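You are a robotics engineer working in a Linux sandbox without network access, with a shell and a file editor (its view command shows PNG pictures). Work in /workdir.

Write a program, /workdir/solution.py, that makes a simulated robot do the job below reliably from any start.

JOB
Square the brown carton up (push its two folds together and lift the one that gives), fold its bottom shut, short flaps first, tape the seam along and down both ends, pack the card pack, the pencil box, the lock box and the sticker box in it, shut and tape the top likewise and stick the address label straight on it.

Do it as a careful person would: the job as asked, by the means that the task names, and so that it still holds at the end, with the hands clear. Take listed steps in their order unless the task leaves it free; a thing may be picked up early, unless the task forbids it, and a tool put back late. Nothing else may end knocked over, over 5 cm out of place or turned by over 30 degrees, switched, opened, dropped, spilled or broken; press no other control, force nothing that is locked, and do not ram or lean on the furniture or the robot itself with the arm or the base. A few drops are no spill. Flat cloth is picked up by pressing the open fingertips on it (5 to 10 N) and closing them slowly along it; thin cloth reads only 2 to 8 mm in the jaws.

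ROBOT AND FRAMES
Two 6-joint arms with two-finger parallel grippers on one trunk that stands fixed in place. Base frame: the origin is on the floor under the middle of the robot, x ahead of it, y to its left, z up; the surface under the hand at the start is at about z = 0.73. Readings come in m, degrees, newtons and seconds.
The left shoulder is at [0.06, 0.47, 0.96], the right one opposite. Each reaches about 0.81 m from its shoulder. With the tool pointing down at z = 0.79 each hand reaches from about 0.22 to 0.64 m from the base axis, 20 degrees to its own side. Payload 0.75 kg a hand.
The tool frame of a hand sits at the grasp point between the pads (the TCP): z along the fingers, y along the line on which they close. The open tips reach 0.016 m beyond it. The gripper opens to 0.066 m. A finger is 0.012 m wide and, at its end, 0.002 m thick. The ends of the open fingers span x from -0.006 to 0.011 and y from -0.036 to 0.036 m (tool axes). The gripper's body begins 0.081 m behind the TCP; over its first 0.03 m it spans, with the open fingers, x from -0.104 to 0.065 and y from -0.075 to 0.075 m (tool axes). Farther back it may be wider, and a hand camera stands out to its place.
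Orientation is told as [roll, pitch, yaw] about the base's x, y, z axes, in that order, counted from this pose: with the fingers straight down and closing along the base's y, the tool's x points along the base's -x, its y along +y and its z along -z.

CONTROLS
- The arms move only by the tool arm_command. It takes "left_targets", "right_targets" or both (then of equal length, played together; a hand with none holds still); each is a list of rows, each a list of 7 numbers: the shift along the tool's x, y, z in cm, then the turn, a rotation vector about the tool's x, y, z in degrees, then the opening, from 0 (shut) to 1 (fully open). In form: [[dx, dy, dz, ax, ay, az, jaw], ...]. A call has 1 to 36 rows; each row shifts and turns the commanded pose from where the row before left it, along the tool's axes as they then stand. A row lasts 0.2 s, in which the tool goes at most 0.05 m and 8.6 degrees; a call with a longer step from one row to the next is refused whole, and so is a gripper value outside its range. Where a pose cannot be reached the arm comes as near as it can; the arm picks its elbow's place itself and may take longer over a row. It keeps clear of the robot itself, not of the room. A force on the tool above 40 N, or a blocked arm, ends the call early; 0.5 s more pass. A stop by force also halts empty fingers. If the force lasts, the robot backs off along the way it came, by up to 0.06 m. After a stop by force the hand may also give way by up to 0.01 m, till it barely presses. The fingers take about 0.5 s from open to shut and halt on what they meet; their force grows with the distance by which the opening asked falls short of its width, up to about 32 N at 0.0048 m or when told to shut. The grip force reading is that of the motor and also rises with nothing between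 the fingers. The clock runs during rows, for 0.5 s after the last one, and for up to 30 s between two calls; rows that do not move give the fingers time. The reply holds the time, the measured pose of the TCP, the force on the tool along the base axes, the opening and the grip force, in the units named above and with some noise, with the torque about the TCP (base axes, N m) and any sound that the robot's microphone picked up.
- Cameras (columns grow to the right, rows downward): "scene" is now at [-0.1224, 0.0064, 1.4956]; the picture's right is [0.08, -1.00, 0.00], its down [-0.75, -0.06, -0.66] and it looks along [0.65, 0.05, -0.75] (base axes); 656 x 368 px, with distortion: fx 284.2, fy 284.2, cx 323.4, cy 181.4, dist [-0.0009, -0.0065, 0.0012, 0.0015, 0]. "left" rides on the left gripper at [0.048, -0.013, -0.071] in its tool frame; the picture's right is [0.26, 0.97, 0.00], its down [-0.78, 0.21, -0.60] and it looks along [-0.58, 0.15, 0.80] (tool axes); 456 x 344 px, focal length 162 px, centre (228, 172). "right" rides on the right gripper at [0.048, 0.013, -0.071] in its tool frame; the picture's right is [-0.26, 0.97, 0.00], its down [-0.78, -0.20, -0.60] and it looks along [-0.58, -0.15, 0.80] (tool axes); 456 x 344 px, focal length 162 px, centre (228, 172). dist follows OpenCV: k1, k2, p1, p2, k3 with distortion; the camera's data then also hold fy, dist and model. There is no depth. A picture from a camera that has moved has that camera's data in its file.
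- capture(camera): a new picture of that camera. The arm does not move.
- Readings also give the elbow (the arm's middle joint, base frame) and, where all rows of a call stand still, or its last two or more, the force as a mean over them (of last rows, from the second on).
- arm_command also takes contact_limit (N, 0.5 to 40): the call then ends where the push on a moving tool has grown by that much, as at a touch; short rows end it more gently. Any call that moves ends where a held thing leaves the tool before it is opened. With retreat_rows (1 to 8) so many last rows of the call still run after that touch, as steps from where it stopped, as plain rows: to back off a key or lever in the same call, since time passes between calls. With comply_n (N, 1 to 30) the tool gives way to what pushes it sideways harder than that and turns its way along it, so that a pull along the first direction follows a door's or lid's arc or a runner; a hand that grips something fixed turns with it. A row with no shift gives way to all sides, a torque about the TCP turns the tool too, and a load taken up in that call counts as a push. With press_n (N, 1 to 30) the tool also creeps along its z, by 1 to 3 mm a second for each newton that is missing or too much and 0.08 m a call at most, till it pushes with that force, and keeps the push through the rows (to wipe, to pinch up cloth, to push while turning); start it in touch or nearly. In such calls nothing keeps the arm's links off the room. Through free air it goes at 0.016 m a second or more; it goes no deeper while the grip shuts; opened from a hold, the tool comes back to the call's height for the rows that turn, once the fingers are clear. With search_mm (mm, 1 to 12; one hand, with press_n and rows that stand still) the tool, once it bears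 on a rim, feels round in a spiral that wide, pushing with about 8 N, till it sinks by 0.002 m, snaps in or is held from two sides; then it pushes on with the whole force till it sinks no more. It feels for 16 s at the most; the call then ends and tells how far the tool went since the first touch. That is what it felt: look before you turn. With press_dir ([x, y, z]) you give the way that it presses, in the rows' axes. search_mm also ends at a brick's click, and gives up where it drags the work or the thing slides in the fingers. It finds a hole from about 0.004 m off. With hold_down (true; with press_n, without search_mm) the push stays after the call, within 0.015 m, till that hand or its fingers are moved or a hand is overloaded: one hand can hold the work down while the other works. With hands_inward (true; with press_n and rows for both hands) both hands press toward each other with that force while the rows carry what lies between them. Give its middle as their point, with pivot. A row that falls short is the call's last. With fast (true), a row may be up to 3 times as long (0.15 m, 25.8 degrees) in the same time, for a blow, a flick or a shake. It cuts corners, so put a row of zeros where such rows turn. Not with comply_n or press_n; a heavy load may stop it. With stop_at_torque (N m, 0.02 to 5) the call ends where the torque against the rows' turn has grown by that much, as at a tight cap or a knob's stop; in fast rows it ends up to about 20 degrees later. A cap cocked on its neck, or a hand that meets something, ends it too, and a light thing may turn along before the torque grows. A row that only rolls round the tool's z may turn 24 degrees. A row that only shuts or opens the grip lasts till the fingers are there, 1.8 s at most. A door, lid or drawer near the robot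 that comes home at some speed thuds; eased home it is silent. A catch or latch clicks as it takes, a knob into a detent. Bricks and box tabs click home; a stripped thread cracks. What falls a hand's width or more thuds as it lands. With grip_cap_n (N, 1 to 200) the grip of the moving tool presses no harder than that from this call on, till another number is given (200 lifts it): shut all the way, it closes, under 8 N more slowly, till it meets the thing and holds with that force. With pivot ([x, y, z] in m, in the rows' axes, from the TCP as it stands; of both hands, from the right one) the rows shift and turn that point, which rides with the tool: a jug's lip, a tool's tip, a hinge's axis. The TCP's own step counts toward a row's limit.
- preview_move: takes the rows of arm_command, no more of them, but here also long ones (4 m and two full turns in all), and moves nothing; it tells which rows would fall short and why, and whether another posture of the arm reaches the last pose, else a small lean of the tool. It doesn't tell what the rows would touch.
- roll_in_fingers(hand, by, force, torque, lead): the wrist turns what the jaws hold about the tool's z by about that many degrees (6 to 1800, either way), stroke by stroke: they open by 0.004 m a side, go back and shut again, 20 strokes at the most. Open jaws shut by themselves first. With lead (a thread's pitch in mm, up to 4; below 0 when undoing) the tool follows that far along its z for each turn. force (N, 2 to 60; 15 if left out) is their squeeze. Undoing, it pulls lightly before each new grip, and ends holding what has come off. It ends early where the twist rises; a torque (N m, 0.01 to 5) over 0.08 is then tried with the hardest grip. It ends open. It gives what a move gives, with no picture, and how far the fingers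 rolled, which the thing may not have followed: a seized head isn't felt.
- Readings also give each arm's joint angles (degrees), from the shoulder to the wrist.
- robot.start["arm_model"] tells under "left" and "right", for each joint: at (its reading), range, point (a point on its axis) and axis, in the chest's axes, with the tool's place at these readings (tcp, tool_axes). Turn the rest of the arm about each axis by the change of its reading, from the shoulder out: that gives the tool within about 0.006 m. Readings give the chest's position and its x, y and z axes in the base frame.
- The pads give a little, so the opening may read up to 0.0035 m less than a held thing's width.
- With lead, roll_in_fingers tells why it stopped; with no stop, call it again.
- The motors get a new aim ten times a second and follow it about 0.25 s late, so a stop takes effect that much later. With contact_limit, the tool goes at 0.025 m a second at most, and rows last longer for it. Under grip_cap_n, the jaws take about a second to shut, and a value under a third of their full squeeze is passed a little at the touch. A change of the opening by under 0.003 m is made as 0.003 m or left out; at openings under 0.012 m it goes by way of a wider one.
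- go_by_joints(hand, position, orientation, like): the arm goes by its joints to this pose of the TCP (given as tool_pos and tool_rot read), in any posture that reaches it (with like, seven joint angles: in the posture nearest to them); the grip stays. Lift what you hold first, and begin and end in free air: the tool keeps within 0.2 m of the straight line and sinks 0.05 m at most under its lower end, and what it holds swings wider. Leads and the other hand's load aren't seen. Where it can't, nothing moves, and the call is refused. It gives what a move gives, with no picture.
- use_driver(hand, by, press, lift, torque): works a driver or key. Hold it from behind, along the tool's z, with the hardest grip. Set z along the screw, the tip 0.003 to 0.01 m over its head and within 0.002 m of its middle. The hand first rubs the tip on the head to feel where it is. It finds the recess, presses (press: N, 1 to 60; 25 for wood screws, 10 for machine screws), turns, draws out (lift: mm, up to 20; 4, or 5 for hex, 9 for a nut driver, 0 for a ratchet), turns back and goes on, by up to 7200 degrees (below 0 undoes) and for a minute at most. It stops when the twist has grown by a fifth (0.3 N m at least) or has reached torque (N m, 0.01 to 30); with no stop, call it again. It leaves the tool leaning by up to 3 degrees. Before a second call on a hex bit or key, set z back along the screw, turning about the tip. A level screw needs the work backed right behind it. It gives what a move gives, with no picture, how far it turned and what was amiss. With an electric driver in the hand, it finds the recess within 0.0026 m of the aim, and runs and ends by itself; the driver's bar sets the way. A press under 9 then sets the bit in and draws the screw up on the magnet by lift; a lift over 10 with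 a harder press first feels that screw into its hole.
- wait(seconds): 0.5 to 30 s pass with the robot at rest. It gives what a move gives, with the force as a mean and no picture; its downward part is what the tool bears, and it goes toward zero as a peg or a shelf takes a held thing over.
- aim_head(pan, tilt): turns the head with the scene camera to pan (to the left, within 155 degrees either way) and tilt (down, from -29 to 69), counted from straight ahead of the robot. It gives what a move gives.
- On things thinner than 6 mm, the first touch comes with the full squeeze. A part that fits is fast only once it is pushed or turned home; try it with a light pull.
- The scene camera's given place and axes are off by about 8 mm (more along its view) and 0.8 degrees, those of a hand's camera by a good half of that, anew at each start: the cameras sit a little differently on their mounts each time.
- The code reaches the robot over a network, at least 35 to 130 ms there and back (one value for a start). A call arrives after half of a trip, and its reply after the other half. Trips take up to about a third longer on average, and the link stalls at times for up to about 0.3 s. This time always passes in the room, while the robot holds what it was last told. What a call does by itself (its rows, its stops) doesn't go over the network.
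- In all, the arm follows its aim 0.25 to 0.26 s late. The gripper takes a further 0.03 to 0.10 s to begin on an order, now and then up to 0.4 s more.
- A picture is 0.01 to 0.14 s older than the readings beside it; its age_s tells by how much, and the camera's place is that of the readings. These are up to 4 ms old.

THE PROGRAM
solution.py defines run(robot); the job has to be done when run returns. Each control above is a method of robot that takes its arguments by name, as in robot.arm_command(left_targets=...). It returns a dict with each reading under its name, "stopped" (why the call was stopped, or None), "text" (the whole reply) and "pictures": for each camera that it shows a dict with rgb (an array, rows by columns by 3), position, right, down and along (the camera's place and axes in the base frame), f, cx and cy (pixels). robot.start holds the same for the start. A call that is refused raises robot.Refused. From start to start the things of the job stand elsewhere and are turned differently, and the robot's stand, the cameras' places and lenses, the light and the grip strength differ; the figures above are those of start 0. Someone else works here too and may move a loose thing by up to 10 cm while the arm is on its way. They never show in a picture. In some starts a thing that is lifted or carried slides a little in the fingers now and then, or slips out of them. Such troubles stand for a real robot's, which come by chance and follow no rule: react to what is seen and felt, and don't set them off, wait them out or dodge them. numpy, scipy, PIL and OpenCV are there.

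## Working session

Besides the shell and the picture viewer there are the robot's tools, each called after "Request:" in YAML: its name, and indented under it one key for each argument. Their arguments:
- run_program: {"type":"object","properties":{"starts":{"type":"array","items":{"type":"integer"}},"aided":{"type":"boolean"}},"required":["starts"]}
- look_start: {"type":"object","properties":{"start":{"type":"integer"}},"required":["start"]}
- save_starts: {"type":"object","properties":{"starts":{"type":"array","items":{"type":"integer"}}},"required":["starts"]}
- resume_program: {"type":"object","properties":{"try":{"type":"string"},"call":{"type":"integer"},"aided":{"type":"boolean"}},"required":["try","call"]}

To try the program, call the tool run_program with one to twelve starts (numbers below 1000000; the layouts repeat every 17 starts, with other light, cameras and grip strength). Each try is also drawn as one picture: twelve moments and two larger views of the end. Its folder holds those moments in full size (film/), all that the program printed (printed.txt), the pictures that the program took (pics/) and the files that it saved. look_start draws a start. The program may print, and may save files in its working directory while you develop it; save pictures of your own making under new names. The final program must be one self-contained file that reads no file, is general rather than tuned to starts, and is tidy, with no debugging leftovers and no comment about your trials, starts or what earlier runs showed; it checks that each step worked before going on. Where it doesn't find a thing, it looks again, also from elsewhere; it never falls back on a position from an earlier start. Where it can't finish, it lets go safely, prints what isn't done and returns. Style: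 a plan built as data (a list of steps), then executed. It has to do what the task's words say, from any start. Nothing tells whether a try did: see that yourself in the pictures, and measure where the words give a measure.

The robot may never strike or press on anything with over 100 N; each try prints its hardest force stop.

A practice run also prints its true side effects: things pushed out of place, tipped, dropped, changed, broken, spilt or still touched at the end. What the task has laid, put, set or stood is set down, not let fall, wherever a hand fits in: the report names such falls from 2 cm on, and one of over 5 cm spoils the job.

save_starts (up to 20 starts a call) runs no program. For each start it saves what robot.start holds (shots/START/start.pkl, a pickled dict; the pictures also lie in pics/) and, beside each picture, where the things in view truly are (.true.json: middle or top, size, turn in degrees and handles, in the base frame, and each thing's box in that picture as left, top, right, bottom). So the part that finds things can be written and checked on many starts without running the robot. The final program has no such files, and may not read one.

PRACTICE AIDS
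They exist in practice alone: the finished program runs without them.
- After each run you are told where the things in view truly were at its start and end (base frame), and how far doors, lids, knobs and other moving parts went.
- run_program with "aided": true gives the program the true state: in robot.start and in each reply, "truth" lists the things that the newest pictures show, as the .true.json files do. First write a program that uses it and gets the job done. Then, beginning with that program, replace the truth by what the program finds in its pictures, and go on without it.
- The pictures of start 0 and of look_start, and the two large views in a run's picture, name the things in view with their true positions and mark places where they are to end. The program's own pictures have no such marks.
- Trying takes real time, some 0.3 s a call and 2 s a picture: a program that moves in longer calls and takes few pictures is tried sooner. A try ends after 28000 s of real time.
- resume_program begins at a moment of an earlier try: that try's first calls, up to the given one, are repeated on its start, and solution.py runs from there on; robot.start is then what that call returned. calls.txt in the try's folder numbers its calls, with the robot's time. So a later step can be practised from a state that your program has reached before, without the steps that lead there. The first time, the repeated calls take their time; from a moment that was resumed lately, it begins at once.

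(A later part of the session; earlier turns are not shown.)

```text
truly, at the start (base frame, m): brown carton middle [0.437, -0.225, 0.732], turned -90.0 degrees; card pack middle [0.388, -0.025, 0.742], turned -67.0 degrees; brown carton inside top [0.397, -0.225, 0.808], turned -90.0 degrees; pencil box middle [0.51, -0.033, 0.739], turned 86.0 degrees; lock box middle [0.345, 0.16, 0.746], turned -77.0 degrees; sticker box middle [0.44, 0.176, 0.744], turned -127.0 degrees; address label middle [0.58, 0.01, 0.806], turned -90.0 degrees; brown carton back wall middle [0.437, -0.375, 0.741], turned to 178.0 degrees (shut 90.0, open 0.0); brown carton back bottom flap middle [0.353, -0.375, 0.741], turned to 0.0 degrees (shut 90.0, open 0.0); brown carton left wall middle [0.437, -0.195, 0.738], turned to 2.0 degrees (shut 90.0, open 0.0); brown carton front bottom flap middle [0.353, -0.225, 0.732], turned to 0.0 degrees (shut 90.0, open 0.0); brown carton left bottom flap middle [0.357, -0.195, 0.738], turned to 0.0 degrees (shut 90.0, open 0.0); brown carton back top flap middle [0.521, -0.375, 0.741], turned to 0.0 degrees (shut 90.0, open 0.0); brown carton front top flap middle [0.521, -0.225, 0.732], turned to 0.0 degrees (shut 90.0, open 0.0); brown carton left top flap middle [0.517, -0.195, 0.738], turned to 0.0 degrees (shut 90.0, open 0.0); label feeder middle [0.633, 0.01, 0.767], turned -90.0 degrees
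truly, at the end (base frame, m): brown carton middle [0.401, -0.044, 0.777], turned -35.0 degrees; address label middle [0.381, -0.078, 0.825], turned -126.0 degrees; brown carton back top flap middle [0.34, -0.142, 0.823], turned to 89.4 degrees (shut 90.0, open 0.0); brown carton right top flap middle [0.415, -0.149, 0.819], turned to 90.0 degrees (shut 90.0, open 0.0); brown carton back wall middle [0.318, -0.173, 0.777], turned to 92.6 degrees (shut 90.0, open 0.0); brown carton right wall middle [0.447, -0.17, 0.777], turned to 87.4 degrees (shut 90.0, open 0.0); brown carton front top flap middle [0.379, -0.075, 0.823], turned to 90.3 degrees (shut 90.0, open 0.0); brown carton left top flap middle [0.305, -0.067, 0.819], turned to 90.0 degrees (shut 90.0, open 0.0); red tape gun middle [0.459, -0.625, 0.759], turned 11.0 degrees; brown carton left wall middle [0.272, -0.047, 0.777], turned to 87.4 degrees (shut 90.0, open 0.0); brown carton front bottom flap middle [0.379, -0.075, 0.732], turned to 90.0 degrees (shut 90.0, open 0.0)
truly, parts that move: brown carton back wall turns from 90 (shut) to 0 (open) degrees: 178 at the start, 45 to 178 on the way, 92.6 at the end; brown carton back bottom flap turns from 90 (shut) to 0 (open) degrees: 0 at the start, -9.8 to 90.3 on the way, 90 at the end; brown carton left wall turns from 90 (shut) to 0 (open) degrees: 2 at the start, 2 to 135 on the way, 87.4 at the end; brown carton front bottom flap turns from 90 (shut) to 0 (open) degrees: 0 at the start, -12.6 to 90.3 on the way, 90 at the end; brown carton left bottom flap turns from 90 (shut) to 0 (open) degrees: 0 at the start, -2.7 to 110 on the way, 89.7 at the end; brown carton back top flap turns from 90 (shut) to 0 (open) degrees: 0 at the start, -58.4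 to 90.3 on the way, 89.4 at the end; brown carton front top flap turns from 90 (shut) to 0 (open) degrees: 0 at the start, -59.3 to 90.3 on the way, 90.3 at the end; brown carton left top flap turns from 90 (shut) to 0 (open) degrees: 0 at the start, -2.8 to 111.5 on the way, 90 at the end

start 42: the program ran to its end; ended at 882 s after 493 calls; force stops 0; side effects: none; picture: runs/111_start42/film.png
truly, at the start (base frame, m): brown carton middle [0.487, -0.125, 0.732], turned -90.0 degrees; card pack middle [0.426, 0.295, 0.742], turned -21.0 degrees; brown carton inside top [0.447, -0.125, 0.808], turned -90.0 degrees; pencil box middle [0.541, 0.098, 0.739], turned 105.0 degrees; lock box middle [0.379, 0.031, 0.746], turned -77.0 degrees; sticker box middle [0.402, 0.201, 0.744], turned -108.0 degrees; address label middle [0.63, 0.11, 0.806], turned -90.0 degrees; brown carton left bottom flap middle [0.407, -0.095, 0.738], turned to 0.0 degrees (shut 90.0, open 0.0); brown carton front bottom flap middle [0.403, -0.125, 0.732], turned to 0.0 degrees (shut 90.0, open 0.0); brown carton left wall middle [0.487, -0.095, 0.738], turned to 2.0 degrees (shut 90.0, open 0.0); brown carton back bottom flap middle [0.403, -0.275, 0.741], turned to 0.0 degrees (shut 90.0, open 0.0); brown carton back wall middle [0.487, -0.275, 0.741], turned to 178.0 degrees (shut 90.0, open 0.0); brown carton left top flap middle [0.567, -0.095, 0.738], turned to 0.0 degrees (shut 90.0, open 0.0); brown carton front top flap middle [0.571, -0.125, 0.732], turned to 0.0 degrees (shut 90.0, open 0.0); brown carton back top flap middle [0.571, -0.275, 0.741], turned to 0.0 degrees (shut 90.0, open 0.0); label feeder middle [0.683, 0.11, 0.767], turned -90.0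 degrees
truly, at the end (base frame, m): brown carton middle [0.448, -0.028, 0.777], turned -40.0 degrees; address label middle [0.418, -0.063, 0.825], turned -132.0 degrees; brown carton back top flap middle [0.378, -0.12, 0.823], turned to 90.3 degrees (shut 90.0, open 0.0); brown carton back wall middle [0.354, -0.149, 0.777], turned to 92.6 degrees (shut 90.0, open 0.0); brown carton right top flap middle [0.452, -0.134, 0.819], turned to 90.0 degrees (shut 90.0, open 0.0); brown carton right wall middle [0.482, -0.158, 0.777], turned to 87.4 degrees (shut 90.0, open 0.0); red tape gun middle [0.502, -0.526, 0.759], turned 11.0 degrees; brown carton front top flap middle [0.423, -0.057, 0.823], turned to 90.3 degrees (shut 90.0, open 0.0); brown carton left top flap middle [0.35, -0.043, 0.819], turned to 90.0 degrees (shut 90.0, open 0.0); brown carton left wall middle [0.319, -0.02, 0.777], turned to 87.4 degrees (shut 90.0, open 0.0)
truly, parts that move: brown carton left bottom flap turns from 90 (shut) to 0 (open) degrees: 0 at the start, -1.4 to 112 on the way, 89.8 at the end; brown carton front bottom flap turns from 90 (shut) to 0 (open) degrees: 0 at the start, -12.4 to 90.3 on the way, 90.2 at the end; brown carton left wall turns from 90 (shut) to 0 (open) degrees: 2 at the start, 2 to 135 on the way, 87.4 at the end; brown carton back bottom flap turns from 90 (shut) to 0 (open) degrees: 0 at the start, -11.9 to 90.3 on the way, 90 at the end; brown carton back wall turns from 90 (shut) to 0 (open) degrees: 178 at the start, 45 to 178 on the way, 92.6 at the end; brown carton left top flap turns from 90 (shut) to 0 (open) degrees: 0 at the start, -1.1 to 109.6 on the way, 90 at the end; brown carton front top flap turns from 90 (shut) to 0 (open) degrees: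 0 at the start, -60.7 to 90.4 on the way, 90.3 at the end; brown carton back top flap turns from 90 (shut) to 0 (open) degrees: 0 at the start, -53.5 to 90.3 on the way, 90.3 at the end

start 43: the program ran to its end; ended at 667 s after 366 calls; force stops 0; side effects: none; picture: runs/111_start43/film.png
truly, at the start (base frame, m): card pack middle [0.446, 0.098, 0.742], turned 72.0 degrees; brown carton inside top [0.373, -0.123, 0.808], turned -111.0 degrees; pencil box middle [0.336, 0.124, 0.739], turned 105.0 degrees; lock box middle [0.49, 0.228, 0.746], turned 178.0 degrees; sticker box middle [0.289, 0.297, 0.744], turned -57.0 degrees; address label middle [0.526, 0.091, 0.806], turned -101.0 degrees; brown carton left bottom flap middle [0.346, -0.081, 0.738], turned to 0.0 degrees (shut 90.0, open 0.0); brown carton front bottom flap middle [0.332, -0.107, 0.732], turned to 0.0 degrees (shut 90.0, open 0.0); brown carton left wall middle [0.421, -0.109, 0.738], turned to 2.0 degrees (shut 90.0, open 0.0); brown carton back bottom flap middle [0.279, -0.247, 0.741], turned to 0.0 degrees (shut 90.0, open 0.0); brown carton back wall middle [0.357, -0.277, 0.741], turned to 178.0 degrees (shut 90.0, open 0.0); brown carton left top flap middle [0.496, -0.137, 0.738], turned to 0.0 degrees (shut 90.0, open 0.0); brown carton front top flap middle [0.489, -0.167, 0.732], turned to 0.0 degrees (shut 90.0, open 0.0); brown carton back top flap middle [0.436, -0.307, 0.741], turned to 0.0 degrees (shut 90.0, open 0.0); label feeder middle [0.578, 0.081, 0.767], turned -101.0 degrees; carton leaflet middle [0.726, -0.28, 0.863], turned -91.0 degrees
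truly, at the end (base frame, m): brown carton middle [0.301, -0.164, 0.851], turned -32.0 degrees; card pack middle [0.519, 0.348, 0.742], turned -1.0 degrees; brown carton inside top [0.342, -0.099, 0.891], turned -32.0 degrees; pencil box middle [0.384, 0.349, 0.739], turned 0.0 degrees; lock box middle [0.49, 0.228, 0.746], turned 178.0 degrees; sticker box middle [0.289, 0.297, 0.744], turned -57.0 degrees; address label middle [0.526, 0.091, 0.806], turned -101.0 degrees; brown carton front bottom flap middle [0.321, -0.131, 0.897], turned to 90.2 degrees (shut 90.0, open 0.0); brown carton right bottom flap middle [0.404, -0.135, 0.893], turned to 90.0 degrees (shut 90.0, open 0.0); brown carton right wall middle [0.435, -0.157, 0.851], turned to 87.5 degrees (shut 90.0, open 0.0); brown carton front top flap middle [0.301, -0.164, 0.768], turned to -1.0 degrees (shut 90.0, open 0.0); brown carton back bottom flap middle [0.368, -0.069, 0.897], turned to 90.3 degrees (shut 90.0, open 0.0); brown carton right top flap middle [0.434, -0.157, 0.772], turned to 0.9 degrees (shut 90.0, open 0.0); brown carton left bottom flap middle [0.285, -0.065, 0.893], turned to 90.0 degrees (shut 90.0, open 0.0); red tape gun middle [0.418, -0.573, 0.759], turned 22.0 degrees; brown carton back wall middle [0.388, -0.037, 0.851], turned to 92.5 degrees (shut 90.0, open 0.0)
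truly, parts that move: brown carton left bottom flap turns from 90 (shut) to 0 (open) degrees: 0 at the start, -2.7 to 111.5 on the way, 90 at the end; brown carton front bottom flap turns from 90 (shut) to 0 (open) degrees: 0 at the start, -11.7 to 90.3 on the way, 90.2 at the end; brown carton left wall turns from 90 (shut) to 0 (open) degrees: 2 at the start, 2 to 135 on the way, 87.5 at the end; brown carton back bottom flap turns from 90 (shut) to 0 (open) degrees: 0 at the start, -9.5 to 90.3 on the way, 90.3 at the end; brown carton back wall turns from 90 (shut) to 0 (open) degrees: 178 at the start, 45 to 178 on the way, 92.5 at the end; brown carton left top flap turns from 90 (shut) to 0 (open) degrees: 0 at the start, -0.6 to 0 on the way, -0.6 at the end; brown carton front top flap turns from 90 (shut) to 0 (open) degrees: 0 at the start, -1.4 to 9.1 on the way, -1 at the end; brown carton back top flap turns from 90 (shut) to 0 (open) degrees: 0 at the start, -2.3 to 3.7 on the way, 1.2 at the end

start 44: the program ran to its end; ended at 357 s after 171 calls; force stops 0; side effects: none; picture: runs/111_start44/film.png
truly, at the start (base frame, m): brown carton middle [0.315, -0.118, 0.732], turned -70.0 degrees; card pack middle [0.396, 0.122, 0.742], turned 142.0 degrees; brown carton inside top [0.278, -0.132, 0.808], turned -70.0 degrees; pencil box middle [0.384, 0.336, 0.739], turned -3.0 degrees; lock box middle [0.345, 0.268, 0.746], turned 172.0 degrees; sticker box middle [0.587, 0.022, 0.744], turned 108.0 degrees; address label middle [0.533, 0.145, 0.806], turned -81.0 degrees; brown carton left wall middle [0.304, -0.09, 0.738], turned to 2.0 degrees (shut 90.0, open 0.0); brown carton left top flap middle [0.379, -0.063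, 0.738], turned to 0.0 degrees (shut 90.0, open 0.0); brown carton left bottom flap middle [0.229, -0.118, 0.738], turned to 0.0 degrees (shut 90.0, open 0.0); brown carton front bottom flap middle [0.236, -0.147, 0.732], turned to 0.0 degrees (shut 90.0, open 0.0); brown carton front top flap middle [0.393, -0.09, 0.732], turned to 0.0 degrees (shut 90.0, open 0.0); label feeder middle [0.585, 0.154, 0.767], turned -81.0 degrees; brown carton back wall middle [0.366, -0.259, 0.741], turned to 178.0 degrees (shut 90.0, open 0.0); brown carton back bottom flap middle [0.288, -0.288, 0.741], turned to 0.0 degrees (shut 90.0, open 0.0); brown carton back top flap middle [0.445, -0.23, 0.741], turned to 0.0 degrees (shut 90.0, open 0.0)
truly, at the end (base frame, m): brown carton middle [0.317, -0.073, 0.851], turned -55.0 degrees; card pack middle [0.505, 0.399, 0.742], turned 180.0 degrees; brown carton inside top [0.38, -0.029, 0.891], turned -55.0 degrees; pencil box middle [0.384, 0.336, 0.739], turned -3.0 degrees; lock box middle [0.345, 0.268, 0.746], turned 172.0 degrees; sticker box middle [0.587, 0.022, 0.744], turned 108.0 degrees; address label middle [0.533, 0.145, 0.806], turned -81.0 degrees; brown carton right wall middle [0.442, -0.118, 0.851], turned to 88.1 degrees (shut 90.0, open 0.0); red tape gun middle [0.425, -0.508, 0.759], turned 1.0 degrees; brown carton right bottom flap middle [0.421, -0.086, 0.894], turned to 88.5 degrees (shut 90.0, open 0.0); brown carton front bottom flap middle [0.342, -0.055, 0.92], turned to 52.8 degrees (shut 90.0, open 0.0); brown carton left wall middle [0.32, 0.057, 0.851], turned to 88.1 degrees (shut 90.0, open 0.0); brown carton right top flap middle [0.442, -0.118, 0.772], turned to 0.6 degrees (shut 90.0, open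 0.0); brown carton left bottom flap middle [0.341, 0.025, 0.894], turned to 88.5 degrees (shut 90.0, open 0.0); brown carton front top flap middle [0.316, -0.073, 0.768], turned to -0.8 degrees (shut 90.0, open 0.0); brown carton back bottom flap middle [0.42, -0.006, 0.92], turned to 52.9 degrees (shut 90.0, open 0.0)
truly, parts that move: brown carton left wall turns from 90 (shut) to 0 (open) degrees: 2 at the start, 2 to 135 on the way, 88.1 at the end; brown carton left top flap turns from 90 (shut) to 0 (open) degrees: 0 at the start, -0.2 to 0 on the way, -0.2 at the end; brown carton left bottom flap turns from 90 (shut) to 0 (open) degrees: 0 at the start, -3.8 to 109.4 on the way, 88.5 at the end; brown carton front bottom flap turns from 90 (shut) to 0 (open) degrees: 0 at the start, -12.8 to 90.3 on the way, 52.8 at the end; brown carton front top flap turns from 90 (shut) to 0 (open) degrees: 0 at the start, -3.4 to 6.7 on the way, -0.8 at the end; brown carton back wall turns from 90 (shut) to 0 (open) degrees: 178 at the start, 45 to 178 on the way, 92 at the end; brown carton back bottom flap turns from 90 (shut) to 0 (open) degrees: 0 at the start, -12.1 to 90.3 on the way, 52.9 at the end; brown carton back top flap turns from 90 (shut) to 0 (open) degrees: 0 at the start, -1 to 4.6 on the way, 2.9 at the end

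start 45: the program ran to its end; ended at 852 s after 483 calls; force stops 0; side effects: none; picture: runs/111_start45/film.png
truly, at the start (base frame, m): brown carton middle [0.326, -0.064, 0.732], turned -88.0 degrees; card pack middle [0.43, 0.313, 0.742], turned 121.0 degrees; brown carton inside top [0.286, -0.066, 0.808], turned -88.0 degrees; pencil box middle [0.443, 0.17, 0.739], turned 156.0 degrees; lock box middle [0.32, 0.303, 0.746], turned -75.0 degrees; sticker box middle [0.286, 0.12, 0.744], turned -159.0 degrees; address label middle [0.551, 0.196, 0.806], turned -93.0 degrees; brown carton left wall middle [0.325, -0.034, 0.738], turned to 2.0 degrees (shut 90.0, open 0.0); brown carton left top flap middle [0.404, -0.031, 0.738], turned to 0.0 degrees (shut 90.0, open 0.0); brown carton front top flap middle [0.41, -0.061, 0.732], turned to 0.0 degrees (shut 90.0, open 0.0); brown carton left bottom flap middle [0.245, -0.037, 0.738], turned to 0.0 degrees (shut 90.0, open 0.0); brown carton front bottom flap middle [0.242, -0.068, 0.732], turned to 0.0 degrees (shut 90.0, open 0.0); brown carton back wall middle [0.331, -0.214, 0.741], turned to 178.0 degrees (shut 90.0, open 0.0); brown carton back top flap middle [0.415, -0.211, 0.741], turned to 0.0 degrees (shut 90.0, open 0.0); brown carton back bottom flap middle [0.248, -0.217, 0.741], turned to 0.0 degrees (shut 90.0, open 0.0); label feeder middle [0.604, 0.193, 0.767], turned -93.0 degrees
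truly, at the end (base frame, m): brown carton middle [0.412, -0.017, 0.777], turned -42.0 degrees; address label middle [0.388, -0.049, 0.826], turned -132.0 degrees; red tape gun middle [0.445, -0.383, 0.759], turned 9.0 degrees; brown carton right top flap middle [0.411, -0.121, 0.819], turned to 90.0 degrees (shut 90.0, open 0.0); brown carton back top flap middle [0.335, -0.104, 0.825], turned to 87.5 degrees (shut 90.0, open 0.0); brown carton back wall middle [0.31, -0.132, 0.777], turned to 90.6 degrees (shut 90.0, open 0.0); brown carton right wall middle [0.44, -0.147, 0.777], turned to 89.4 degrees (shut 90.0, open 0.0); brown carton front top flap middle [0.386, -0.046, 0.823], turned to 90.3 degrees (shut 90.0, open 0.0); brown carton left top flap middle [0.31, -0.028, 0.819], turned to 90.0 degrees (shut 90.0, open 0.0); label feeder middle [0.604, 0.193, 0.767], turned -93.0 degrees; brown carton left wall middle [0.281, -0.003, 0.777], turned to 89.4 degrees (shut 90.0, open 0.0)
truly, parts that move: brown carton left wall turns from 90 (shut) to 0 (open) degrees: 2 at the start, 2 to 135 on the way, 89.4 at the end; brown carton left top flap turns from 90 (shut) to 0 (open) degrees: 0 at the start, -1.2 to 106.8 on the way, 90 at the end; brown carton front top flap turns from 90 (shut) to 0 (open) degrees: 0 at the start, -60.9 to 90.4 on the way, 90.3 at the end; brown carton left bottom flap turns from 90 (shut) to 0 (open) degrees: 0 at the start, -2.9 to 107 on the way, 89.7 at the end; brown carton front bottom flap turns from 90 (shut) to 0 (open) degrees: 0 at the start, -12.2 to 90.3 on the way, 90 at the end; brown carton back wall turns from 90 (shut) to 0 (open) degrees: 178 at the start, 45 to 178 on the way, 90.6 at the end; brown carton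 back top flap turns from 90 (shut) to 0 (open) degrees: 0 at the start, -56.2 to 90.3 on the way, 87.5 at the end; brown carton back bottom flap turns from 90 (shut) to 0 (open) degrees: 0 at the start, -12.7 to 90.3 on the way, 90 at the end

start 46: the program ran to its end; ended at 918 s after 513 calls; force stops 0; side effects: none; picture: runs/111_start46/film.png
truly, at the start (base frame, m): brown carton middle [0.387, -0.075, 0.732], turned -90.0 degrees; card pack middle [0.282, 0.125, 0.742], turned -87.0 degrees; brown carton inside top [0.347, -0.075, 0.808], turned -90.0 degrees; pencil box middle [0.469, 0.301, 0.739], turned 163.0 degrees; lock box middle [0.365, 0.3, 0.746], turned 152.0 degrees; sticker box middle [0.468, 0.176, 0.744], turned 128.0 degrees; address label middle [0.53, 0.16, 0.806], turned -90.0 degrees; brown carton left wall middle [0.387, -0.045, 0.738], turned to 2.0 degrees (shut 90.0, open 0.0); brown carton left bottom flap middle [0.307, -0.045, 0.738], turned to 0.0 degrees (shut 90.0, open 0.0); brown carton front bottom flap middle [0.303, -0.075, 0.732], turned to 0.0 degrees (shut 90.0, open 0.0); brown carton left top flap middle [0.467, -0.045, 0.738], turned to 0.0 degrees (shut 90.0, open 0.0); brown carton front top flap middle [0.471, -0.075, 0.732], turned to 0.0 degrees (shut 90.0, open 0.0); brown carton back wall middle [0.387, -0.225, 0.741], turned to 178.0 degrees (shut 90.0, open 0.0); brown carton back bottom flap middle [0.303, -0.225, 0.741], turned to 0.0 degrees (shut 90.0, open 0.0); brown carton back top flap middle [0.471, -0.225, 0.741], turned to 0.0 degrees (shut 90.0, open 0.0); label feeder middle [0.583, 0.16, 0.767], turned -90.0 degrees
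truly, at the end (base frame, m): brown carton middle [0.396, 0.0, 0.777], turned -27.0 degrees; address label middle [0.372, -0.039, 0.825], turned -119.0 degrees; red tape gun middle [0.408, -0.476, 0.759], turned 11.0 degrees; brown carton back top flap middle [0.348, -0.105, 0.823], turned to 90.1 degrees (shut 90.0, open 0.0); brown carton back wall middle [0.331, -0.139, 0.777], turned to 92.5 degrees (shut 90.0, open 0.0); brown carton right top flap middle [0.423, -0.103, 0.819], turned to 90.0 degrees (shut 90.0, open 0.0); brown carton right wall middle [0.458, -0.119, 0.777], turned to 87.5 degrees (shut 90.0, open 0.0); brown carton front top flap middle [0.378, -0.034, 0.823], turned to 90.3 degrees (shut 90.0, open 0.0); brown carton left top flap middle [0.303, -0.037, 0.819], turned to 90.0 degrees (shut 90.0, open 0.0); label feeder middle [0.583, 0.16, 0.767], turned -90.0 degrees; brown carton left wall middle [0.268, -0.021, 0.777], turned to 87.5 degrees (shut 90.0, open 0.0)
truly, parts that move: brown carton left wall turns from 90 (shut) to 0 (open) degrees: 2 at the start, 2 to 135 on the way, 87.5 at the end; brown carton left bottom flap turns from 90 (shut) to 0 (open) degrees: 0 at the start, -0.9 to 111.5 on the way, 89.7 at the end; brown carton front bottom flap turns from 90 (shut) to 0 (open) degrees: 0 at the start, -12.9 to 90.3 on the way, 90 at the end; brown carton left top flap turns from 90 (shut) to 0 (open) degrees: 0 at the start, -3 to 111.7 on the way, 90 at the end; brown carton front top flap turns from 90 (shut) to 0 (open) degrees: 0 at the start, -59.8 to 90.4 on the way, 90.3 at the end; brown carton back wall turns from 90 (shut) to 0 (open) degrees: 178 at the start, 45 to 178 on the way, 92.5 at the end; brown carton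 back bottom flap turns from 90 (shut) to 0 (open) degrees: 0 at the start, -12.3 to 90.4 on the way, 90 at the end; brown carton back top flap turns from 90 (shut) to 0 (open) degrees: 0 at the start, -58.1 to 90.3 on the way, 90.1 at the end
```

```bash
cd /workdir; for d in runs/111_*; do echo "--- $d"; grep -E "Trouble in|Not done|job is done|Traceback|Error" $d/printed.txt | cut -c1-170; done
```

```text
--- runs/111_start34
--- runs/111_start35
--- runs/111_start36
--- runs/111_start37
--- runs/111_start39
--- runs/111_start40
--- runs/111_start41
--- runs/111_start42
--- runs/111_start43
--- runs/111_start44
--- runs/111_start45
--- runs/111_start46
```

```bash
cd /workdir && cat src/70_boxes.py; cat sh.sh lg.sh
```

```text
# ---------------------------------------------------------------- picking and placing the small boxes

def jaw_for(name):
    return min(1.0, (ITEMS[name].size[1] + 0.018) / WIDE_OPEN)


def turns_of(name):
    size = ITEMS[name].size
    return (0, 90, 180, 270) if size[0] == size[1] else (0, 180)


def grip_room(job, name, hand, pose):
    """The room that a hand has round this grip of a box, and on its way out; up to 12 mm counts."""
    hands = job.hands
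    if hands.spare(hand, pose) < 3:
        return -1.0
    return min(0.012, hands.clearance(hand, [pose, backed(pose, 0.02), backed(pose, 0.045)], jaw_for(name), (name,)))


def packing_way(place, name, grip):
    """The hand's poses with a box over the carton and at its place in it."""
    y, under = STACKS[name]
    inside = stack_place(place, y, ITEMS[under].size[2] if under else 0) @ T(turn=Rz(180 - spot_of(grip)[2])) @ grip
    return raised(inside, TABLE + 0.195 - inside[2, 3]), inside


def packing_grip(job, name, spot):
    """A nearly upright grip of the left hand that leaves the hand's body in the middle of the carton; None if there is none."""
    place = raised(on_table(job.carton.spot if job.carton and job.carton.height == ON_BOTTOM else job.chosen["packing"]), ON_BOTTOM)
    for pitch in (6, 10, 3, 15, 0):
        along = min(abs(STACKS[name][0]) - 0.0195 - 0.0016 * pitch, 0.02, ITEMS[name].size[0] / 2 - 0.013)
        if min(job.hands.spare("left", pose) for pose in packing_way(place, name, item_grip(0, pitch, along))) > 0:
            for grip in (item_grip(turn, pitch, along) for turn in turns_of(name)):
                if grip_room(job, name, "left", on_table(spot) @ grip) > 0.008:
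                    return grip


def take(job, name, choose):
    """Picks a box up; choose gives the hand and the grip for its spot."""
    hands = job.hands
    job.look_for(name, "left")
    for _ in range(4):
        spot = job.spots[name]
        hand, grip, *more = choose()
        hands.travel({hand: hands.hovering(hand, backed(on_table(spot) @ grip, 0.045), 0.02)}, {hand: jaw_for(name)})
        turn = wrap(job.look_for(name, hand)[2] - spot[2], 360 / len(turns_of(name)))
        job.note(name, [*job.spots[name][:2], spot[2] + turn])
        if np.linalg.norm(job.spots[name][:2] - spot[:2]) > 0.012 or abs(turn) > 10:
            continue
        pose = on_table(job.spots[name]) @ grip
        hands.travel({hand: backed(pose, 0.04)}, ignore=(name,))
        hands.settle(hand)
        hands.move({hand: pose}, step=0.012)
        hands.settle(hand, within=0.003)
        hands.grip({hand: 0}, 12)
        if abs(hands.gap(hand) - ITEMS[name].size[1] + 0.002) < 0.004:
            job.carried = (hand, name, pose, job.spots[name])
            job.note(name, None)
            hands.load[hand] = Load(0.8, np.zeros(3), box_points(inv(grip), ITEMS[name].size))
            hands.move({hand: [raised(pose, 0.006), raised(backed(pose, 0.04), 0.006)]}, step=0.015)
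            return hand, grip, *more
        hands.grip({hand: jaw_for(name)})
        hands.move({hand: backed(pose, 0.05)}, step=0.015)
    raise Trouble(f"the {name} would not be gripped")


def still_holding(job, hand, name):
    if job.hands.gap(hand) < ITEMS[name].size[1] - 0.012:
        job.hands.load[hand] = NO_LOAD
        raise Trouble(f"the {name} has slipped out of the fingers")


def set_down(job, hand, name, pose):
    """Lowers a held box from just over its place until it bears on something, and lets go."""
    hands = job.hands
    still_holding(job, hand, name)
    hands.settle(hand)
    hands.move({hand: pressing(hand, raised(pose, -0.002), -4 * Z)}, step=0.008)
    hands.load[hand], job.carried = NO_LOAD, None
    hands.grip({hand: jaw_for(name)})


def parking_plan(job, name):
    """A hand, a grip and a spot out of the way where the left hand can take the box for packing."""
    here, size = job.spots[name], ITEMS[name].size
    grips = [(hand, item_grip(turn, pitch, along), abs(pitch) + 200 * abs(along)) for hand in SIDE for turn in turns_of(name)
             for pitch in (0, 15, -15, 30, -30, 42, -42) for along in ((0,) if size[0] < 0.08 else (0, 0.02, -0.02))]
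    rated = [(grip_room(job, name, hand, on_table(here) @ grip) - 0.00002 * cost, hand, grip) for hand, grip, cost in grips]
    rated = sorted((entry for entry in rated if entry[0] > 0.002), key=lambda entry: -entry[0])
    others = [box for other in job.spots if other != name for box in job.hands.room[other]]
    outline_of = lambda spot: box_points(on_table(spot), size, 0.025)

    def free_spots(xs, ys, reserved):
        merits = []
        for spot in map(np.array, itertools.product(xs, ys, (0, 30, 60, 90, 120, 150))):
            inside = job.on_top(rectangle(on_table(spot), size))
            if inside > 0.012 and box_distance(reserved, on_table(spot), size).min() > 0.016:
                gap = min(box_distance(outline_of(spot), *box).min() for box in others)
                if gap > 0.016:
                    merits.append((min(gap, 0.03) + min(inside, 0.02) + 0.02 * spot[1] - 0.03 * max(gap - 0.04, 0), spot))
        return [spot for _, spot in sorted(merits, key=lambda pair: -pair[0])]

    for spots in (free_spots(np.arange(0.24, 0.62, 0.015), np.arange(0.08, 0.46, 0.015), job.reserved()),
                  free_spots(np.arange(0.26, 0.46, 0.02), np.arange(-0.06, 0.14, 0.02), np.zeros((1, 3)))):
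        for spot in spots[:150]:
            if packing_grip(job, name, spot) is not None:
                for _, hand, grip in rated[:12]:
                    for turn in (0, 180):
                        if grip_room(job, name, hand, on_table(spot + [0, 0, turn]) @ grip) > 0.01:
                            return hand, grip, spot + [0, 0, turn]
    raise Trouble(f"there is no grip and no free place for the {name}")


def put_down(job, hand, name, pose, spot):
    hands = job.hands
    hands.travel({hand: raised(pose, 0.02)})
    set_down(job, hand, name, pose)
    job.note(name, spot)
    hands.move({hand: backed(pose, 0.05)}, step=0.02)
    if hand == "right":
        hands.rest(hand)


def park(job, name):
    hand, grip, spot = take(job, name, lambda: parking_plan(job, name))
    put_down(job, hand, name, on_table(spot) @ grip, spot)


def parkable(job, name):
    try:
        return bool(parking_plan(job, name))
    except Trouble:
        return False


def make_room(job):
    """Moves the small boxes aside that lie where the carton and the hands will be."""
    for name in ITEMS:
        if name not in job.spots:
            job.look_for(name, *SIDE)
    for _ in range(10):
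        room = {name: box_distance(job.reserved(), *job.hands.room[name][0]).min() for name in ITEMS}
        in_the_way = sorted((name for name in ITEMS if room[name] < 0.01), key=lambda name: -job.spots[name][1])
        name = next((name for name in in_the_way if parkable(job, name)), None)
        if name is None:
            break
        park(job, name)
    if min(room.values()) < -0.005:
        raise Trouble("the small boxes could not be moved out of the way")


#!/bin/bash
# sh.sh RUNGLOB FROM [TO] : compact log between two steps
for d in /workdir/runs/$1; do echo "--- $(basename $d)"; sed -n "/^== .*$2/,/^== .*${3:-NEVER}/p" $d/log.txt | sed -E 's/^(#[0-9]+) [0-9]+s [a-z_]+:/\1 /' | tr '\n' '~' | sed 's/~   TRUE//g' | tr '~' '\n' | cut -c1-${4:-175}; done
#!/bin/bash
# lg.sh RUNGLOB [grep pattern]
for d in /workdir/runs/$1; do echo "--- $(basename $d)"; grep -E "${2:-.}" $d/log.txt | cut -c1-${3:-170}; done
```

```bash
cd /workdir && ./lg.sh '111_*' 'Trouble|Not done|job is done|Traceback|Error' 130; ls -la --time-style=full-iso runs/111_start4[56]/log.txt
```

```text
--- 111_start34
Trouble in the step 'bring the flat carton into reach': the left arm fell short of its aim
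Trouble in the step 'pack the pencil box': there is no grip and no free place for the pencil box
Trouble in the step 'pack the pencil box': there is no grip and no free place for the pencil box
Trouble in the step 'pack the pencil box': there is no grip and no free place for the pencil box
Not done: pack the pencil box; pack the lock box; pack the sticker box; fold the top's short flaps; fold the top's long flaps; tak
--- 111_start35
Trouble in the step 'square the carton up': a move was stopped by a force
Trouble in the step 'square the carton up': the carton has not stayed open
Trouble in the step 'bring the flat carton into reach': the left arm cannot reach [ 0.353 -0.067  0.784] that way
Trouble in the step 'bring the flat carton into reach': the left arm cannot reach [ 0.447 -0.007  0.785] that way
Trouble in the step 'bring the flat carton into reach': the left arm cannot reach [ 0.445 -0.008  0.785] that way
Not done: bring the flat carton into reach; square the carton up; stand it bottom up; fold the bottom's short flaps; fold the bott
--- 111_start36
The job is done.
--- 111_start37
Trouble in the step 'put the gun back': no free way for the right hand to [ 0.404 -0.61   0.857]
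Trouble in the step 'pack the card pack': there is no grip and no free place for the card pack
Trouble in the step 'pack the card pack': there is no grip and no free place for the card pack
Trouble in the step 'pack the card pack': there is no grip and no free place for the card pack
Not done: pack the card pack; pack the pencil box; pack the lock box; pack the sticker box; fold the top's short flaps; fold the t
--- 111_start39
Trouble in the step 'pack the pencil box': the pencil box is nowhere to be seen
Trouble in the step 'pack the pencil box': the pencil box is nowhere to be seen
Trouble in the step 'pack the pencil box': the pencil box is nowhere to be seen
Not done: pack the pencil box; pack the lock box; pack the sticker box; fold the top's short flaps; fold the top's long flaps; tak
--- 111_start40
Trouble in the step 'square the carton up': the carton has not stayed open
Trouble in the step 'pack the pencil box': there is no grip and no free place for the pencil box
Trouble in the step 'pack the pencil box': there is no grip and no free place for the pencil box
Trouble in the step 'pack the pencil box': there is no grip and no free place for the pencil box
Not done: pack the pencil box; pack the lock box; pack the sticker box; fold the top's short flaps; fold the top's long flaps; tak
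--- 111_start41
The job is done.
--- 111_start42
The job is done.
--- 111_start43
Trouble in the step 'check the bottom's strip': the strip has bare places (far end, seam, near end: [1, 7, 1])
Trouble in the step 'check the bottom's strip': the strip has bare places (far end, seam, near end: [1, 0, 0])
Trouble in the step 'check the bottom's strip': the strip has bare places (far end, seam, near end: [1, 0, 0])
Not done: check the bottom's strip; turn the carton over; spread its long flaps; pack the card pack; pack the pencil box; pack the
--- 111_start44
Trouble in the step 'fold the bottom's long flaps': the long flaps are not shut
Trouble in the step 'fold the bottom's long flaps': the long flaps are not shut
Trouble in the step 'fold the bottom's long flaps': the long flaps are not shut
Not done: fold the bottom's long flaps; take the tape gun; tape the bottom; put the gun back; check the bottom's strip; turn the c
--- 111_start45
Trouble in the step 'pack the pencil box': there is no grip and no free place for the pencil box
Trouble in the step 'stick the label on': the label is not in the hand
The job is done.
--- 111_start46
Trouble in the step 'fold the bottom's long flaps': the long flaps are not shut
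The job is done.
-rw-r--r-- 1 agent agent 30089 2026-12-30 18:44:55.198144018 +0000 runs/111_start45/log.txt
-rw-r--r-- 1 agent agent 31414 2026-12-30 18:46:27.471486895 +0000 runs/111_start46/log.txt
```

```bash
cd /workdir && cat src/62_sketches.py src/77_turn.py src/60_holds.py
```

```text
# ---------------------------------------------------------------- the room that the steps take up

Sketch = namedtuple("Sketch", "poses points feet")
FLAP_HANDS = ("left", "left", "right", "right")
FOLD_LEANS = {"left": 13, "right": 22}
OPENING = np.array([[35, 0, 20, 20, 12], [80, 0, 45, 10, 8], [105, 12, 55, 0, 8], [135, 25, 70, 0, 8], [110, 8, 60, 0, 6], [85, 0, 50, 0, 2]])
LYING_SKEW = -20.0
TOGGLE_OUT = ((0.032, -0.005, 0.005, 25, 5), (0.012, -0.015, 0.04, 15, 10), (-0.005, -0.03, 0.075, 12, 15), (-0.01, -0.04, 0.12, 12, 15))
STANDING, SPREAD = T([0.012, 0.009, 0], Rz(-45)), -27.0
FLIP_HEIGHT, FLIP_PITCH = 0.022, 26.0
STACKS = {"card pack": (0.0505, None), "pencil box": (-0.0505, None), "lock box": (-0.041, "pencil box"), "sticker box": (0.041, "card pack")}
GUN_POINTS = np.vstack([box_points(raised(place, -TABLE - GUN_HEIGHT), size) for place, size in boxes_of("gun", [0, 0, 0])])


def sketch(poses, points, feet):
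    """What a step takes up round the origin of its spot: (hand, pose, jaw), further points, and points that need the table under them."""
    return Sketch([pose[:2] for pose in poses], np.vstack([hand_points(*pose[1:]) for pose in poses] + points), feet)


def carton_points(turn, height, flaps=OPEN, skew=0.0, lying=False):
    return box_points(*carton_box(Carton([0, 0, turn], skew, flaps, height, lying))) - TABLE * Z


def diagonal(spot, height, flipped=False):
    """The line through two upright edges of the carton round which it is turned over."""
    return raised(on_table(spot), height) @ T(turn=Rz(90 + (DIAGONAL if flipped else -DIAGONAL)))


def popping_sketch():
    poses = [(hand, fold_touch(T(), hand, y, z, FOLD_LEANS[hand]), 0.7) for hand, y in zip(SIDE, (0.123, -0.275)) for z in (0.002, 0.05)]
    poses.append(("left", shifted(fold_touch(T(), "left", 0.08, 0.012, FOLD_LEANS["left"]), -0.02 * X), 0.7))
    return sketch(poses, [box_points(FLAT_MIDDLE, FLAT_SIZE)], rectangle(FLAT_MIDDLE, (0.07, 0.36)))


def opening_sketch():
    poses = [(hand, pose, 0.7) for angle, roll, *leans, force in OPENING[1:] for hand, (pose, _) in opening(T(), angle, roll, leans, force).items()]
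    pinch = raised(place_of(Carton([0, 0, 0], LYING_SKEW, OPEN, ON_FLAPS, True)), -TABLE) @ roof_pinch(LYING_SKEW)
    poses += [("right", shifted(pinch, by), 1) for by in ([0, 0, 0], [-0.028, 0, -0.025])]
    return sketch(poses, [carton_points(0, ON_FLAPS, skew=LYING_SKEW, lying=True)], rectangle(T(), (0.13, 0.21)))


def working_sketch():
    poses, points = [], [carton_points(turn, ON_FLAPS) for turn in (-45, -30, -15, 0)]
    for height, rest in ((ON_FLAPS, 0), (ON_BOTTOM, SPREAD)):
        place = T(height * Z)
        poses += [(hand, flap_pinch(place, flap, angle)[0], 0.5) for flap, hand in enumerate(FLAP_HANDS) for angle in ((rest, 92), (0, 112))[flap % 2]]
        poses += [("left", flap_pinch(place, 0, angle, firm=1)[0], 0.5) for angle in (rest, 45)]
        poses += [("right", toggle(place, 0.045, 0, -0.02), 1), ("left", holding(place, -0.018, 0.04), 0), ("left", holding(place, 0.045, 0.06), 0)]
        guns = [gun_at(place, *at) for at in ((-0.135, 0.07, 82), (-0.12, 0.005, 82), (0, 0.06, 55), (0.121, 0.045, 30), (0.121, 0.01, 30))]
        poses += [("right", gun @ GUN_HANGING, 0.33) for gun in guns]
        points += [app(gun, GUN_POINTS) for gun in guns] + [carton_points(0, height, (rest, 0, rest, 0))]
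    line = raised(diagonal([0, 0, 0], ON_FLAPS - FLIP_HEIGHT), -TABLE)
    poses += [(hand, corner_grip(line, hand, 0, FLIP_PITCH, off), 1) for hand in SIDE for off in (0, 0.04)]
    stood = raised(STANDING, ON_FLAPS)
    poses += [("right", stood @ roof_pinch(LYING_SKEW, 0), 1), ("left", flap_pinch(stood, 1, 0, LYING_SKEW)[0], 1)]
    return sketch(poses, points, rectangle(T(), (0.07, 0.14)))


def packing_sketch():
    place, line = T(ON_BOTTOM * Z), raised(diagonal([0, 0, 0], ON_BOTTOM + FLIP_HEIGHT, True), -TABLE)
    poses = [(hand, corner_grip(line, hand, 180, -FLIP_PITCH, off), 1) for hand in SIDE for off in (0, 0.04)]
    poses += [("left", stack_place(place, y, 0.06) @ item_grip(0, 10, 0.014), 1) for y in (0.05, -0.05)]
    poses += [(hand, spreading(place, hand, angle), 0) for hand in SIDE for angle in (0, -70)]
    poses += [(FLAP_HANDS[flap], flap_pinch(place, flap, 0)[0], 1) for flap in (1, 3)]
    return sketch(poses, [carton_points(turn, ON_BOTTOM) for turn in (0, 30)], rectangle(T(), (0.07, 0.12)))


SKETCHES = {"popping": popping_sketch(), "opening": opening_sketch(), "working": working_sketch(), "packing": packing_sketch()}


# ---------------------------------------------------------------- turning the carton over and packing it

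SQUEEZE, MID_AIR = 12.0, T([0.385, -0.04, TABLE + 0.204], Rz(100))


def turn_over(job):
    """Both hands clamp the carton by two opposite upright edges and roll it over between them."""
    hands = job.hands
    if job.carton.height == ON_BOTTOM:
        return
    job.maybe = [job.carton, Carton(job.chosen["packing"], 0.0, OPEN, ON_BOTTOM)]
    hands.rest()
    if not job.see_carton(*SIDE, shift=0.015, flaps=0.5):
        raise Trouble("the carton is not where it was")
    start, end = diagonal(job.carton.spot, ON_FLAPS - FLIP_HEIGHT), diagonal(job.chosen["packing"], ON_BOTTOM + FLIP_HEIGHT, True)

    def clamp(states, force=SQUEEZE, **pace):
        hands.move({hand: [pressing(hand, corner_grip(line, hand, *state), -END[hand] * force * line[:3, 0]) for line, *state in states]
                    for hand in SIDE}, **pace)
        if force and np.linalg.norm(hands.tips("left") - hands.tips("right")) < 0.175:
            raise Trouble("the carton is not between the hands")

    hands.travel({hand: hands.hovering(hand, corner_grip(start, hand, 0, FLIP_PITCH, 0.045), 0.02) for hand in SIDE}, {hand: 1 for hand in SIDE})
    clamp([(start, 0, FLIP_PITCH, 0.04)], 0, step=0.012)
    hands.settle(*SIDE, within=0.003)
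    clamp([(start, 0, FLIP_PITCH, 0.005)], 0, step=0.01)
    clamp([(start, 0, FLIP_PITCH)], step=0.008)
    leg = lambda low, share: T([*mix(low, MID_AIR, share ** 2)[:2, 3], mix(low, MID_AIR, share)[2, 3]], mix(low, MID_AIR, share ** 2)[:3, :3])
    clamp([(leg(start, share), 0, FLIP_PITCH * (1 - share)) for share in shares(7)], step=0.015, turn=5)
    clamp([(MID_AIR, roll, 0) for roll in sweep(0, 180, 6)], turn=6.5)
    clamp([(leg(end, 1 - share), 180, -FLIP_PITCH * share) for share in shares(9)[:-1]], step=0.015, turn=5)
    clamp([(raised(end, -0.005), 180, -FLIP_PITCH)], step=0.005)
    clamp([(end, 180, -FLIP_PITCH, 0.02), (raised(end, 0.015), 180, -FLIP_PITCH, 0.045)], 0, step=0.01)
    job.note_carton(job.maybe[1])
    job.creased = job.taped = False
    hands.rest()
    if not job.see_carton(*SIDE, shift=0.015, flaps=6):
        raise Trouble("the carton does not stand on its bottom")
    job.maybe = []


def spread_flaps(job):
    """Bends the long flaps outward, so that the hand fits in between them."""
    hands, place = job.hands, place_of(job.carton)
    hands.travel({hand: raised(spreading(place, hand, 14), 0.045) for hand in SIDE}, {hand: 0 for hand in SIDE})
    hands.move({hand: spreading(place, hand, 14) for hand in SIDE}, step=0.015)
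    outward = lambda hand, angle: place[:3, :3] @ Rz(90 + 90 * END[hand]) @ Ry(-angle) @ X
    hands.move({hand: [pressing(hand, spreading(place, hand, angle), 6 * outward(hand, angle)) for angle in sweep(0, -58, 6)] for hand in SIDE}, step=0.008)
    hands.move({hand: [spreading(place, hand, -12), raised(spreading(place, hand, -12), 0.05)] for hand in SIDE}, step=0.015)
    job.note_carton(flaps=(SPREAD, job.carton.flaps[1], SPREAD, job.carton.flaps[3]))
    hands.rest()
    if not job.see_carton(*SIDE, flaps=(10, 3, 10, 3)) or max(job.carton.flaps[::2]) > -15:
        raise Trouble("the long flaps have not stayed open")


def pack(job, name):
    """Stacks a box in one half of the carton."""
    hands = job.hands

    def choose():
        grip = packing_grip(job, name, job.spots[name])
        if grip is None:
            raise Trouble(f"the {name} lies where the hand cannot take it for packing")
        return "left", grip

    if packing_grip(job, name, job.look_for(name, "left")) is None:
        park(job, name)
    _, grip = take(job, name, choose)
    hands.travel({"left": packing_way(place_of(job.carton), name, grip)[0]})
    still_holding(job, "left", name)
    job.see_carton("right", shift=0.004, flaps=2)
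    above, inside = packing_way(place_of(job.carton), name, grip)
    hands.move({"left": above})
    hands.settle("left")
    hands.move({"left": raised(inside, 0.015)}, step=0.015)
    set_down(job, "left", name, inside)
    hands.move({"left": above}, step=0.02)

# ---------------------------------------------------------------- where the hands go on the carton

END = {"left": 1.0, "right": -1.0}
DIAGONAL, AJAR = 36.0, 0.12
TIP_CORNER = (-0.006, 0, 0.016)
ROLLER, ROLLER_RADIUS = np.array([0.136, -0.051, 0]), 0.0135
GUN_HANGING = T([-0.05, -0.018, -0.002], Ry(-41) @ DOWN @ Rz(180))


def fold_touch(flat, hand, y, z, lean):
    """Both fingertips against one fold of the flat carton, their heels on the table or, at a lean where they would dig in, over it."""
    heel = 0.016 * np.sin(np.radians(lean)) + (0.003 if hand == "right" else np.interp(lean, (20, 27), (0, 0.005)))
    return flat @ tip([0, y, max(z, heel)], Rz(-90 * END[hand]) @ Ry(-lean) @ DOWN, TIP_CORNER)


def opening(flat, angle, roll, leans, force):
    """Both hands pushing on the folds while the carton opens to this angle, rolled over its right lower crease."""
    crease = np.array([-HALF_LONG, BOARD])
    left = crease + (2 * HALF_LONG + BOARD) * Rz(roll)[:2, 0] - [0, 0.002 - roll * 0.0003]
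    right = crease + (2 * HALF_WIDE + BOARD) * Rz(180 - angle + roll)[:2, 0] - [0, 0.006 - roll * 0.0003]
    push = flat[:3, :3] @ [0, *unit(left - right) * force]
    pushes = -push * [1, 1, 0] - 0.15 * force * Z, push
    return {hand: (fold_touch(flat, hand, *point, lean), push) for hand, point, lean, push in zip(SIDE, (left, right), leans, pushes)}


def roof_pinch(skew, pitch=30):
    """The right hand on the upper bottom flap of the lying carton, in the carton's place; the flap bends with the pitch."""
    hinge = (HALF_WIDE + BOARD / 2) * Rz(skew)[:, 0] + [0, -0.005, LONG_HINGE]
    return T(hinge, Ry(pitch)) @ T((FLAP - 0.012) * Z, Ry(90) @ Rz(25) @ pointing(X, -Z))


def flap_pinch(place, flap, angle, skew=0.0, slack=0.0, firm=0.0):
    """The outer fingertip on a flap, whose end clears the inner finger by the slack; in a firm pinch the fingers lie along it.

    Gives the pose, the way that the finger pushes, and the jaws' opening.
    """
    along, reach, tilt, leans = {0: (-0.086, 0.05, -12 - 18 * firm, (25, 6, 22, 40, 40)),
                                 2: (-0.012 - 0.06 * firm, 0.056 - 0.031 * firm, 0, (25, 6, 20, 28, 28))}.get(flap, (0, 0.054, 0, (30, 6, 24, 43, 48)))
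    lean = np.interp(angle, (-40, 0, 45, 90, 115), leans) * (1 - firm) - angle * firm
    across = np.radians(min(abs(angle + lean), 90))
    gap = BOARD * np.cos(across) + (FLAP - reach) * np.sin(across) + slack
    hinge = place @ T(turn=Rz(90 * flap - 90)) @ T([along, (HALF_WIDE, HALF_LONG)[flap % 2], (LONG_HINGE, SHORT_HINGE)[flap % 2]], Rz(skew))
    pose = hinge @ tip(Rx(angle) @ [0, BOARD, reach], Rx(-lean) @ Ry(tilt) @ DOWN, (0, gap / 2, 0.016))
    return pose @ T(turn=Rz(180 * (flap > 0))), -hinge[:3, :3] @ Rx(angle) @ Y, gap / WIDE_OPEN


def toggle(place, x, y, z, lean=33, away=0):
    """The right hand's open fingers over both short flaps, leaning over the right wall."""
    return place @ tip([x, y, SHORT_HINGE + z], Rx(away) @ Ry(-lean) @ DOWN)


def straddling(place):
    """The right hand's open fingers, one on each long flap."""
    return place @ tip([0, -0.012, LID], Rz(-90) @ DOWN)


def holding(place, x, y, z=0.0, lean=72):
    """The left hand's lower finger on the shut flaps: either steep, on its tip, or flat, on its back. In between, its tip digs in."""
    return place @ tip([x, y, LID + z + 0.004 * (lean > 60)], Rz(-90) @ Rx(-lean) @ Ry(-12) @ DOWN, (0, AJAR * WIDE_OPEN / 2, 0.016))


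def item_grip(turn, pitch, along=0.0, height=0.005):
    """The fingers on the long sides of a box, in the box's place."""
    return T(turn=Rz(turn)) @ tip([along, 0, height + 0.006 * abs(np.sin(np.radians(pitch)))], Ry(pitch) @ DOWN)


def stack_place(place, y, height):
    """The place of a box in the carton, so far along the seam; its x leads toward the middle."""
    return place @ T([0, y, 2 * BOARD - ON_BOTTOM + height], Rz(-90 * np.sign(y)))


def spreading(place, hand, angle):
    """Shut fingers inside a long flap, pushing it outward to this angle; the left hand has the right flap."""
    side = place @ T(turn=Rz(90 + 90 * END[hand]))
    return side @ tip([HALF_WIDE, 0, LONG_HINGE] + Ry(-angle) @ [-0.004, 0, 0.058], Rx(12 - 12 * END[hand]) @ Ry(12) @ DOWN)


def gun_grip(roll):
    """The right hand on the gun's handle, so aslant that the handle's tail soon rests against the hand."""
    return T([-0.05, -0.017, -0.002], Rx(roll) @ Ry(-36) @ DOWN @ Rz(180))


def gun_at(place, y, z, raise_by, x=0.0):
    """The gun's place with its roller's middle there and its handle raised toward the near end."""
    turn = np.array([-Y, Z, -X]).T @ Rz(-raise_by)
    return place @ T(np.array([x, y, z]) - turn @ ROLLER, turn)


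def corner_grip(line, hand, roll, pitch, off=0.0):
    """Open fingers round an upright edge of the carton; the line's x runs through two such edges."""
    end = END[hand]
    turn = pointing(-end * X, end * Y)
    turn = turn if turn[2, 0] > 0 else turn @ Rz(180)
    return line @ T(turn=Rx(-roll)) @ T([end * 0.102, 0, 0], Rz(DIAGONAL - 45)) @ tip([end * off, 0, 0], Ry(-end * pitch) @ turn)
```

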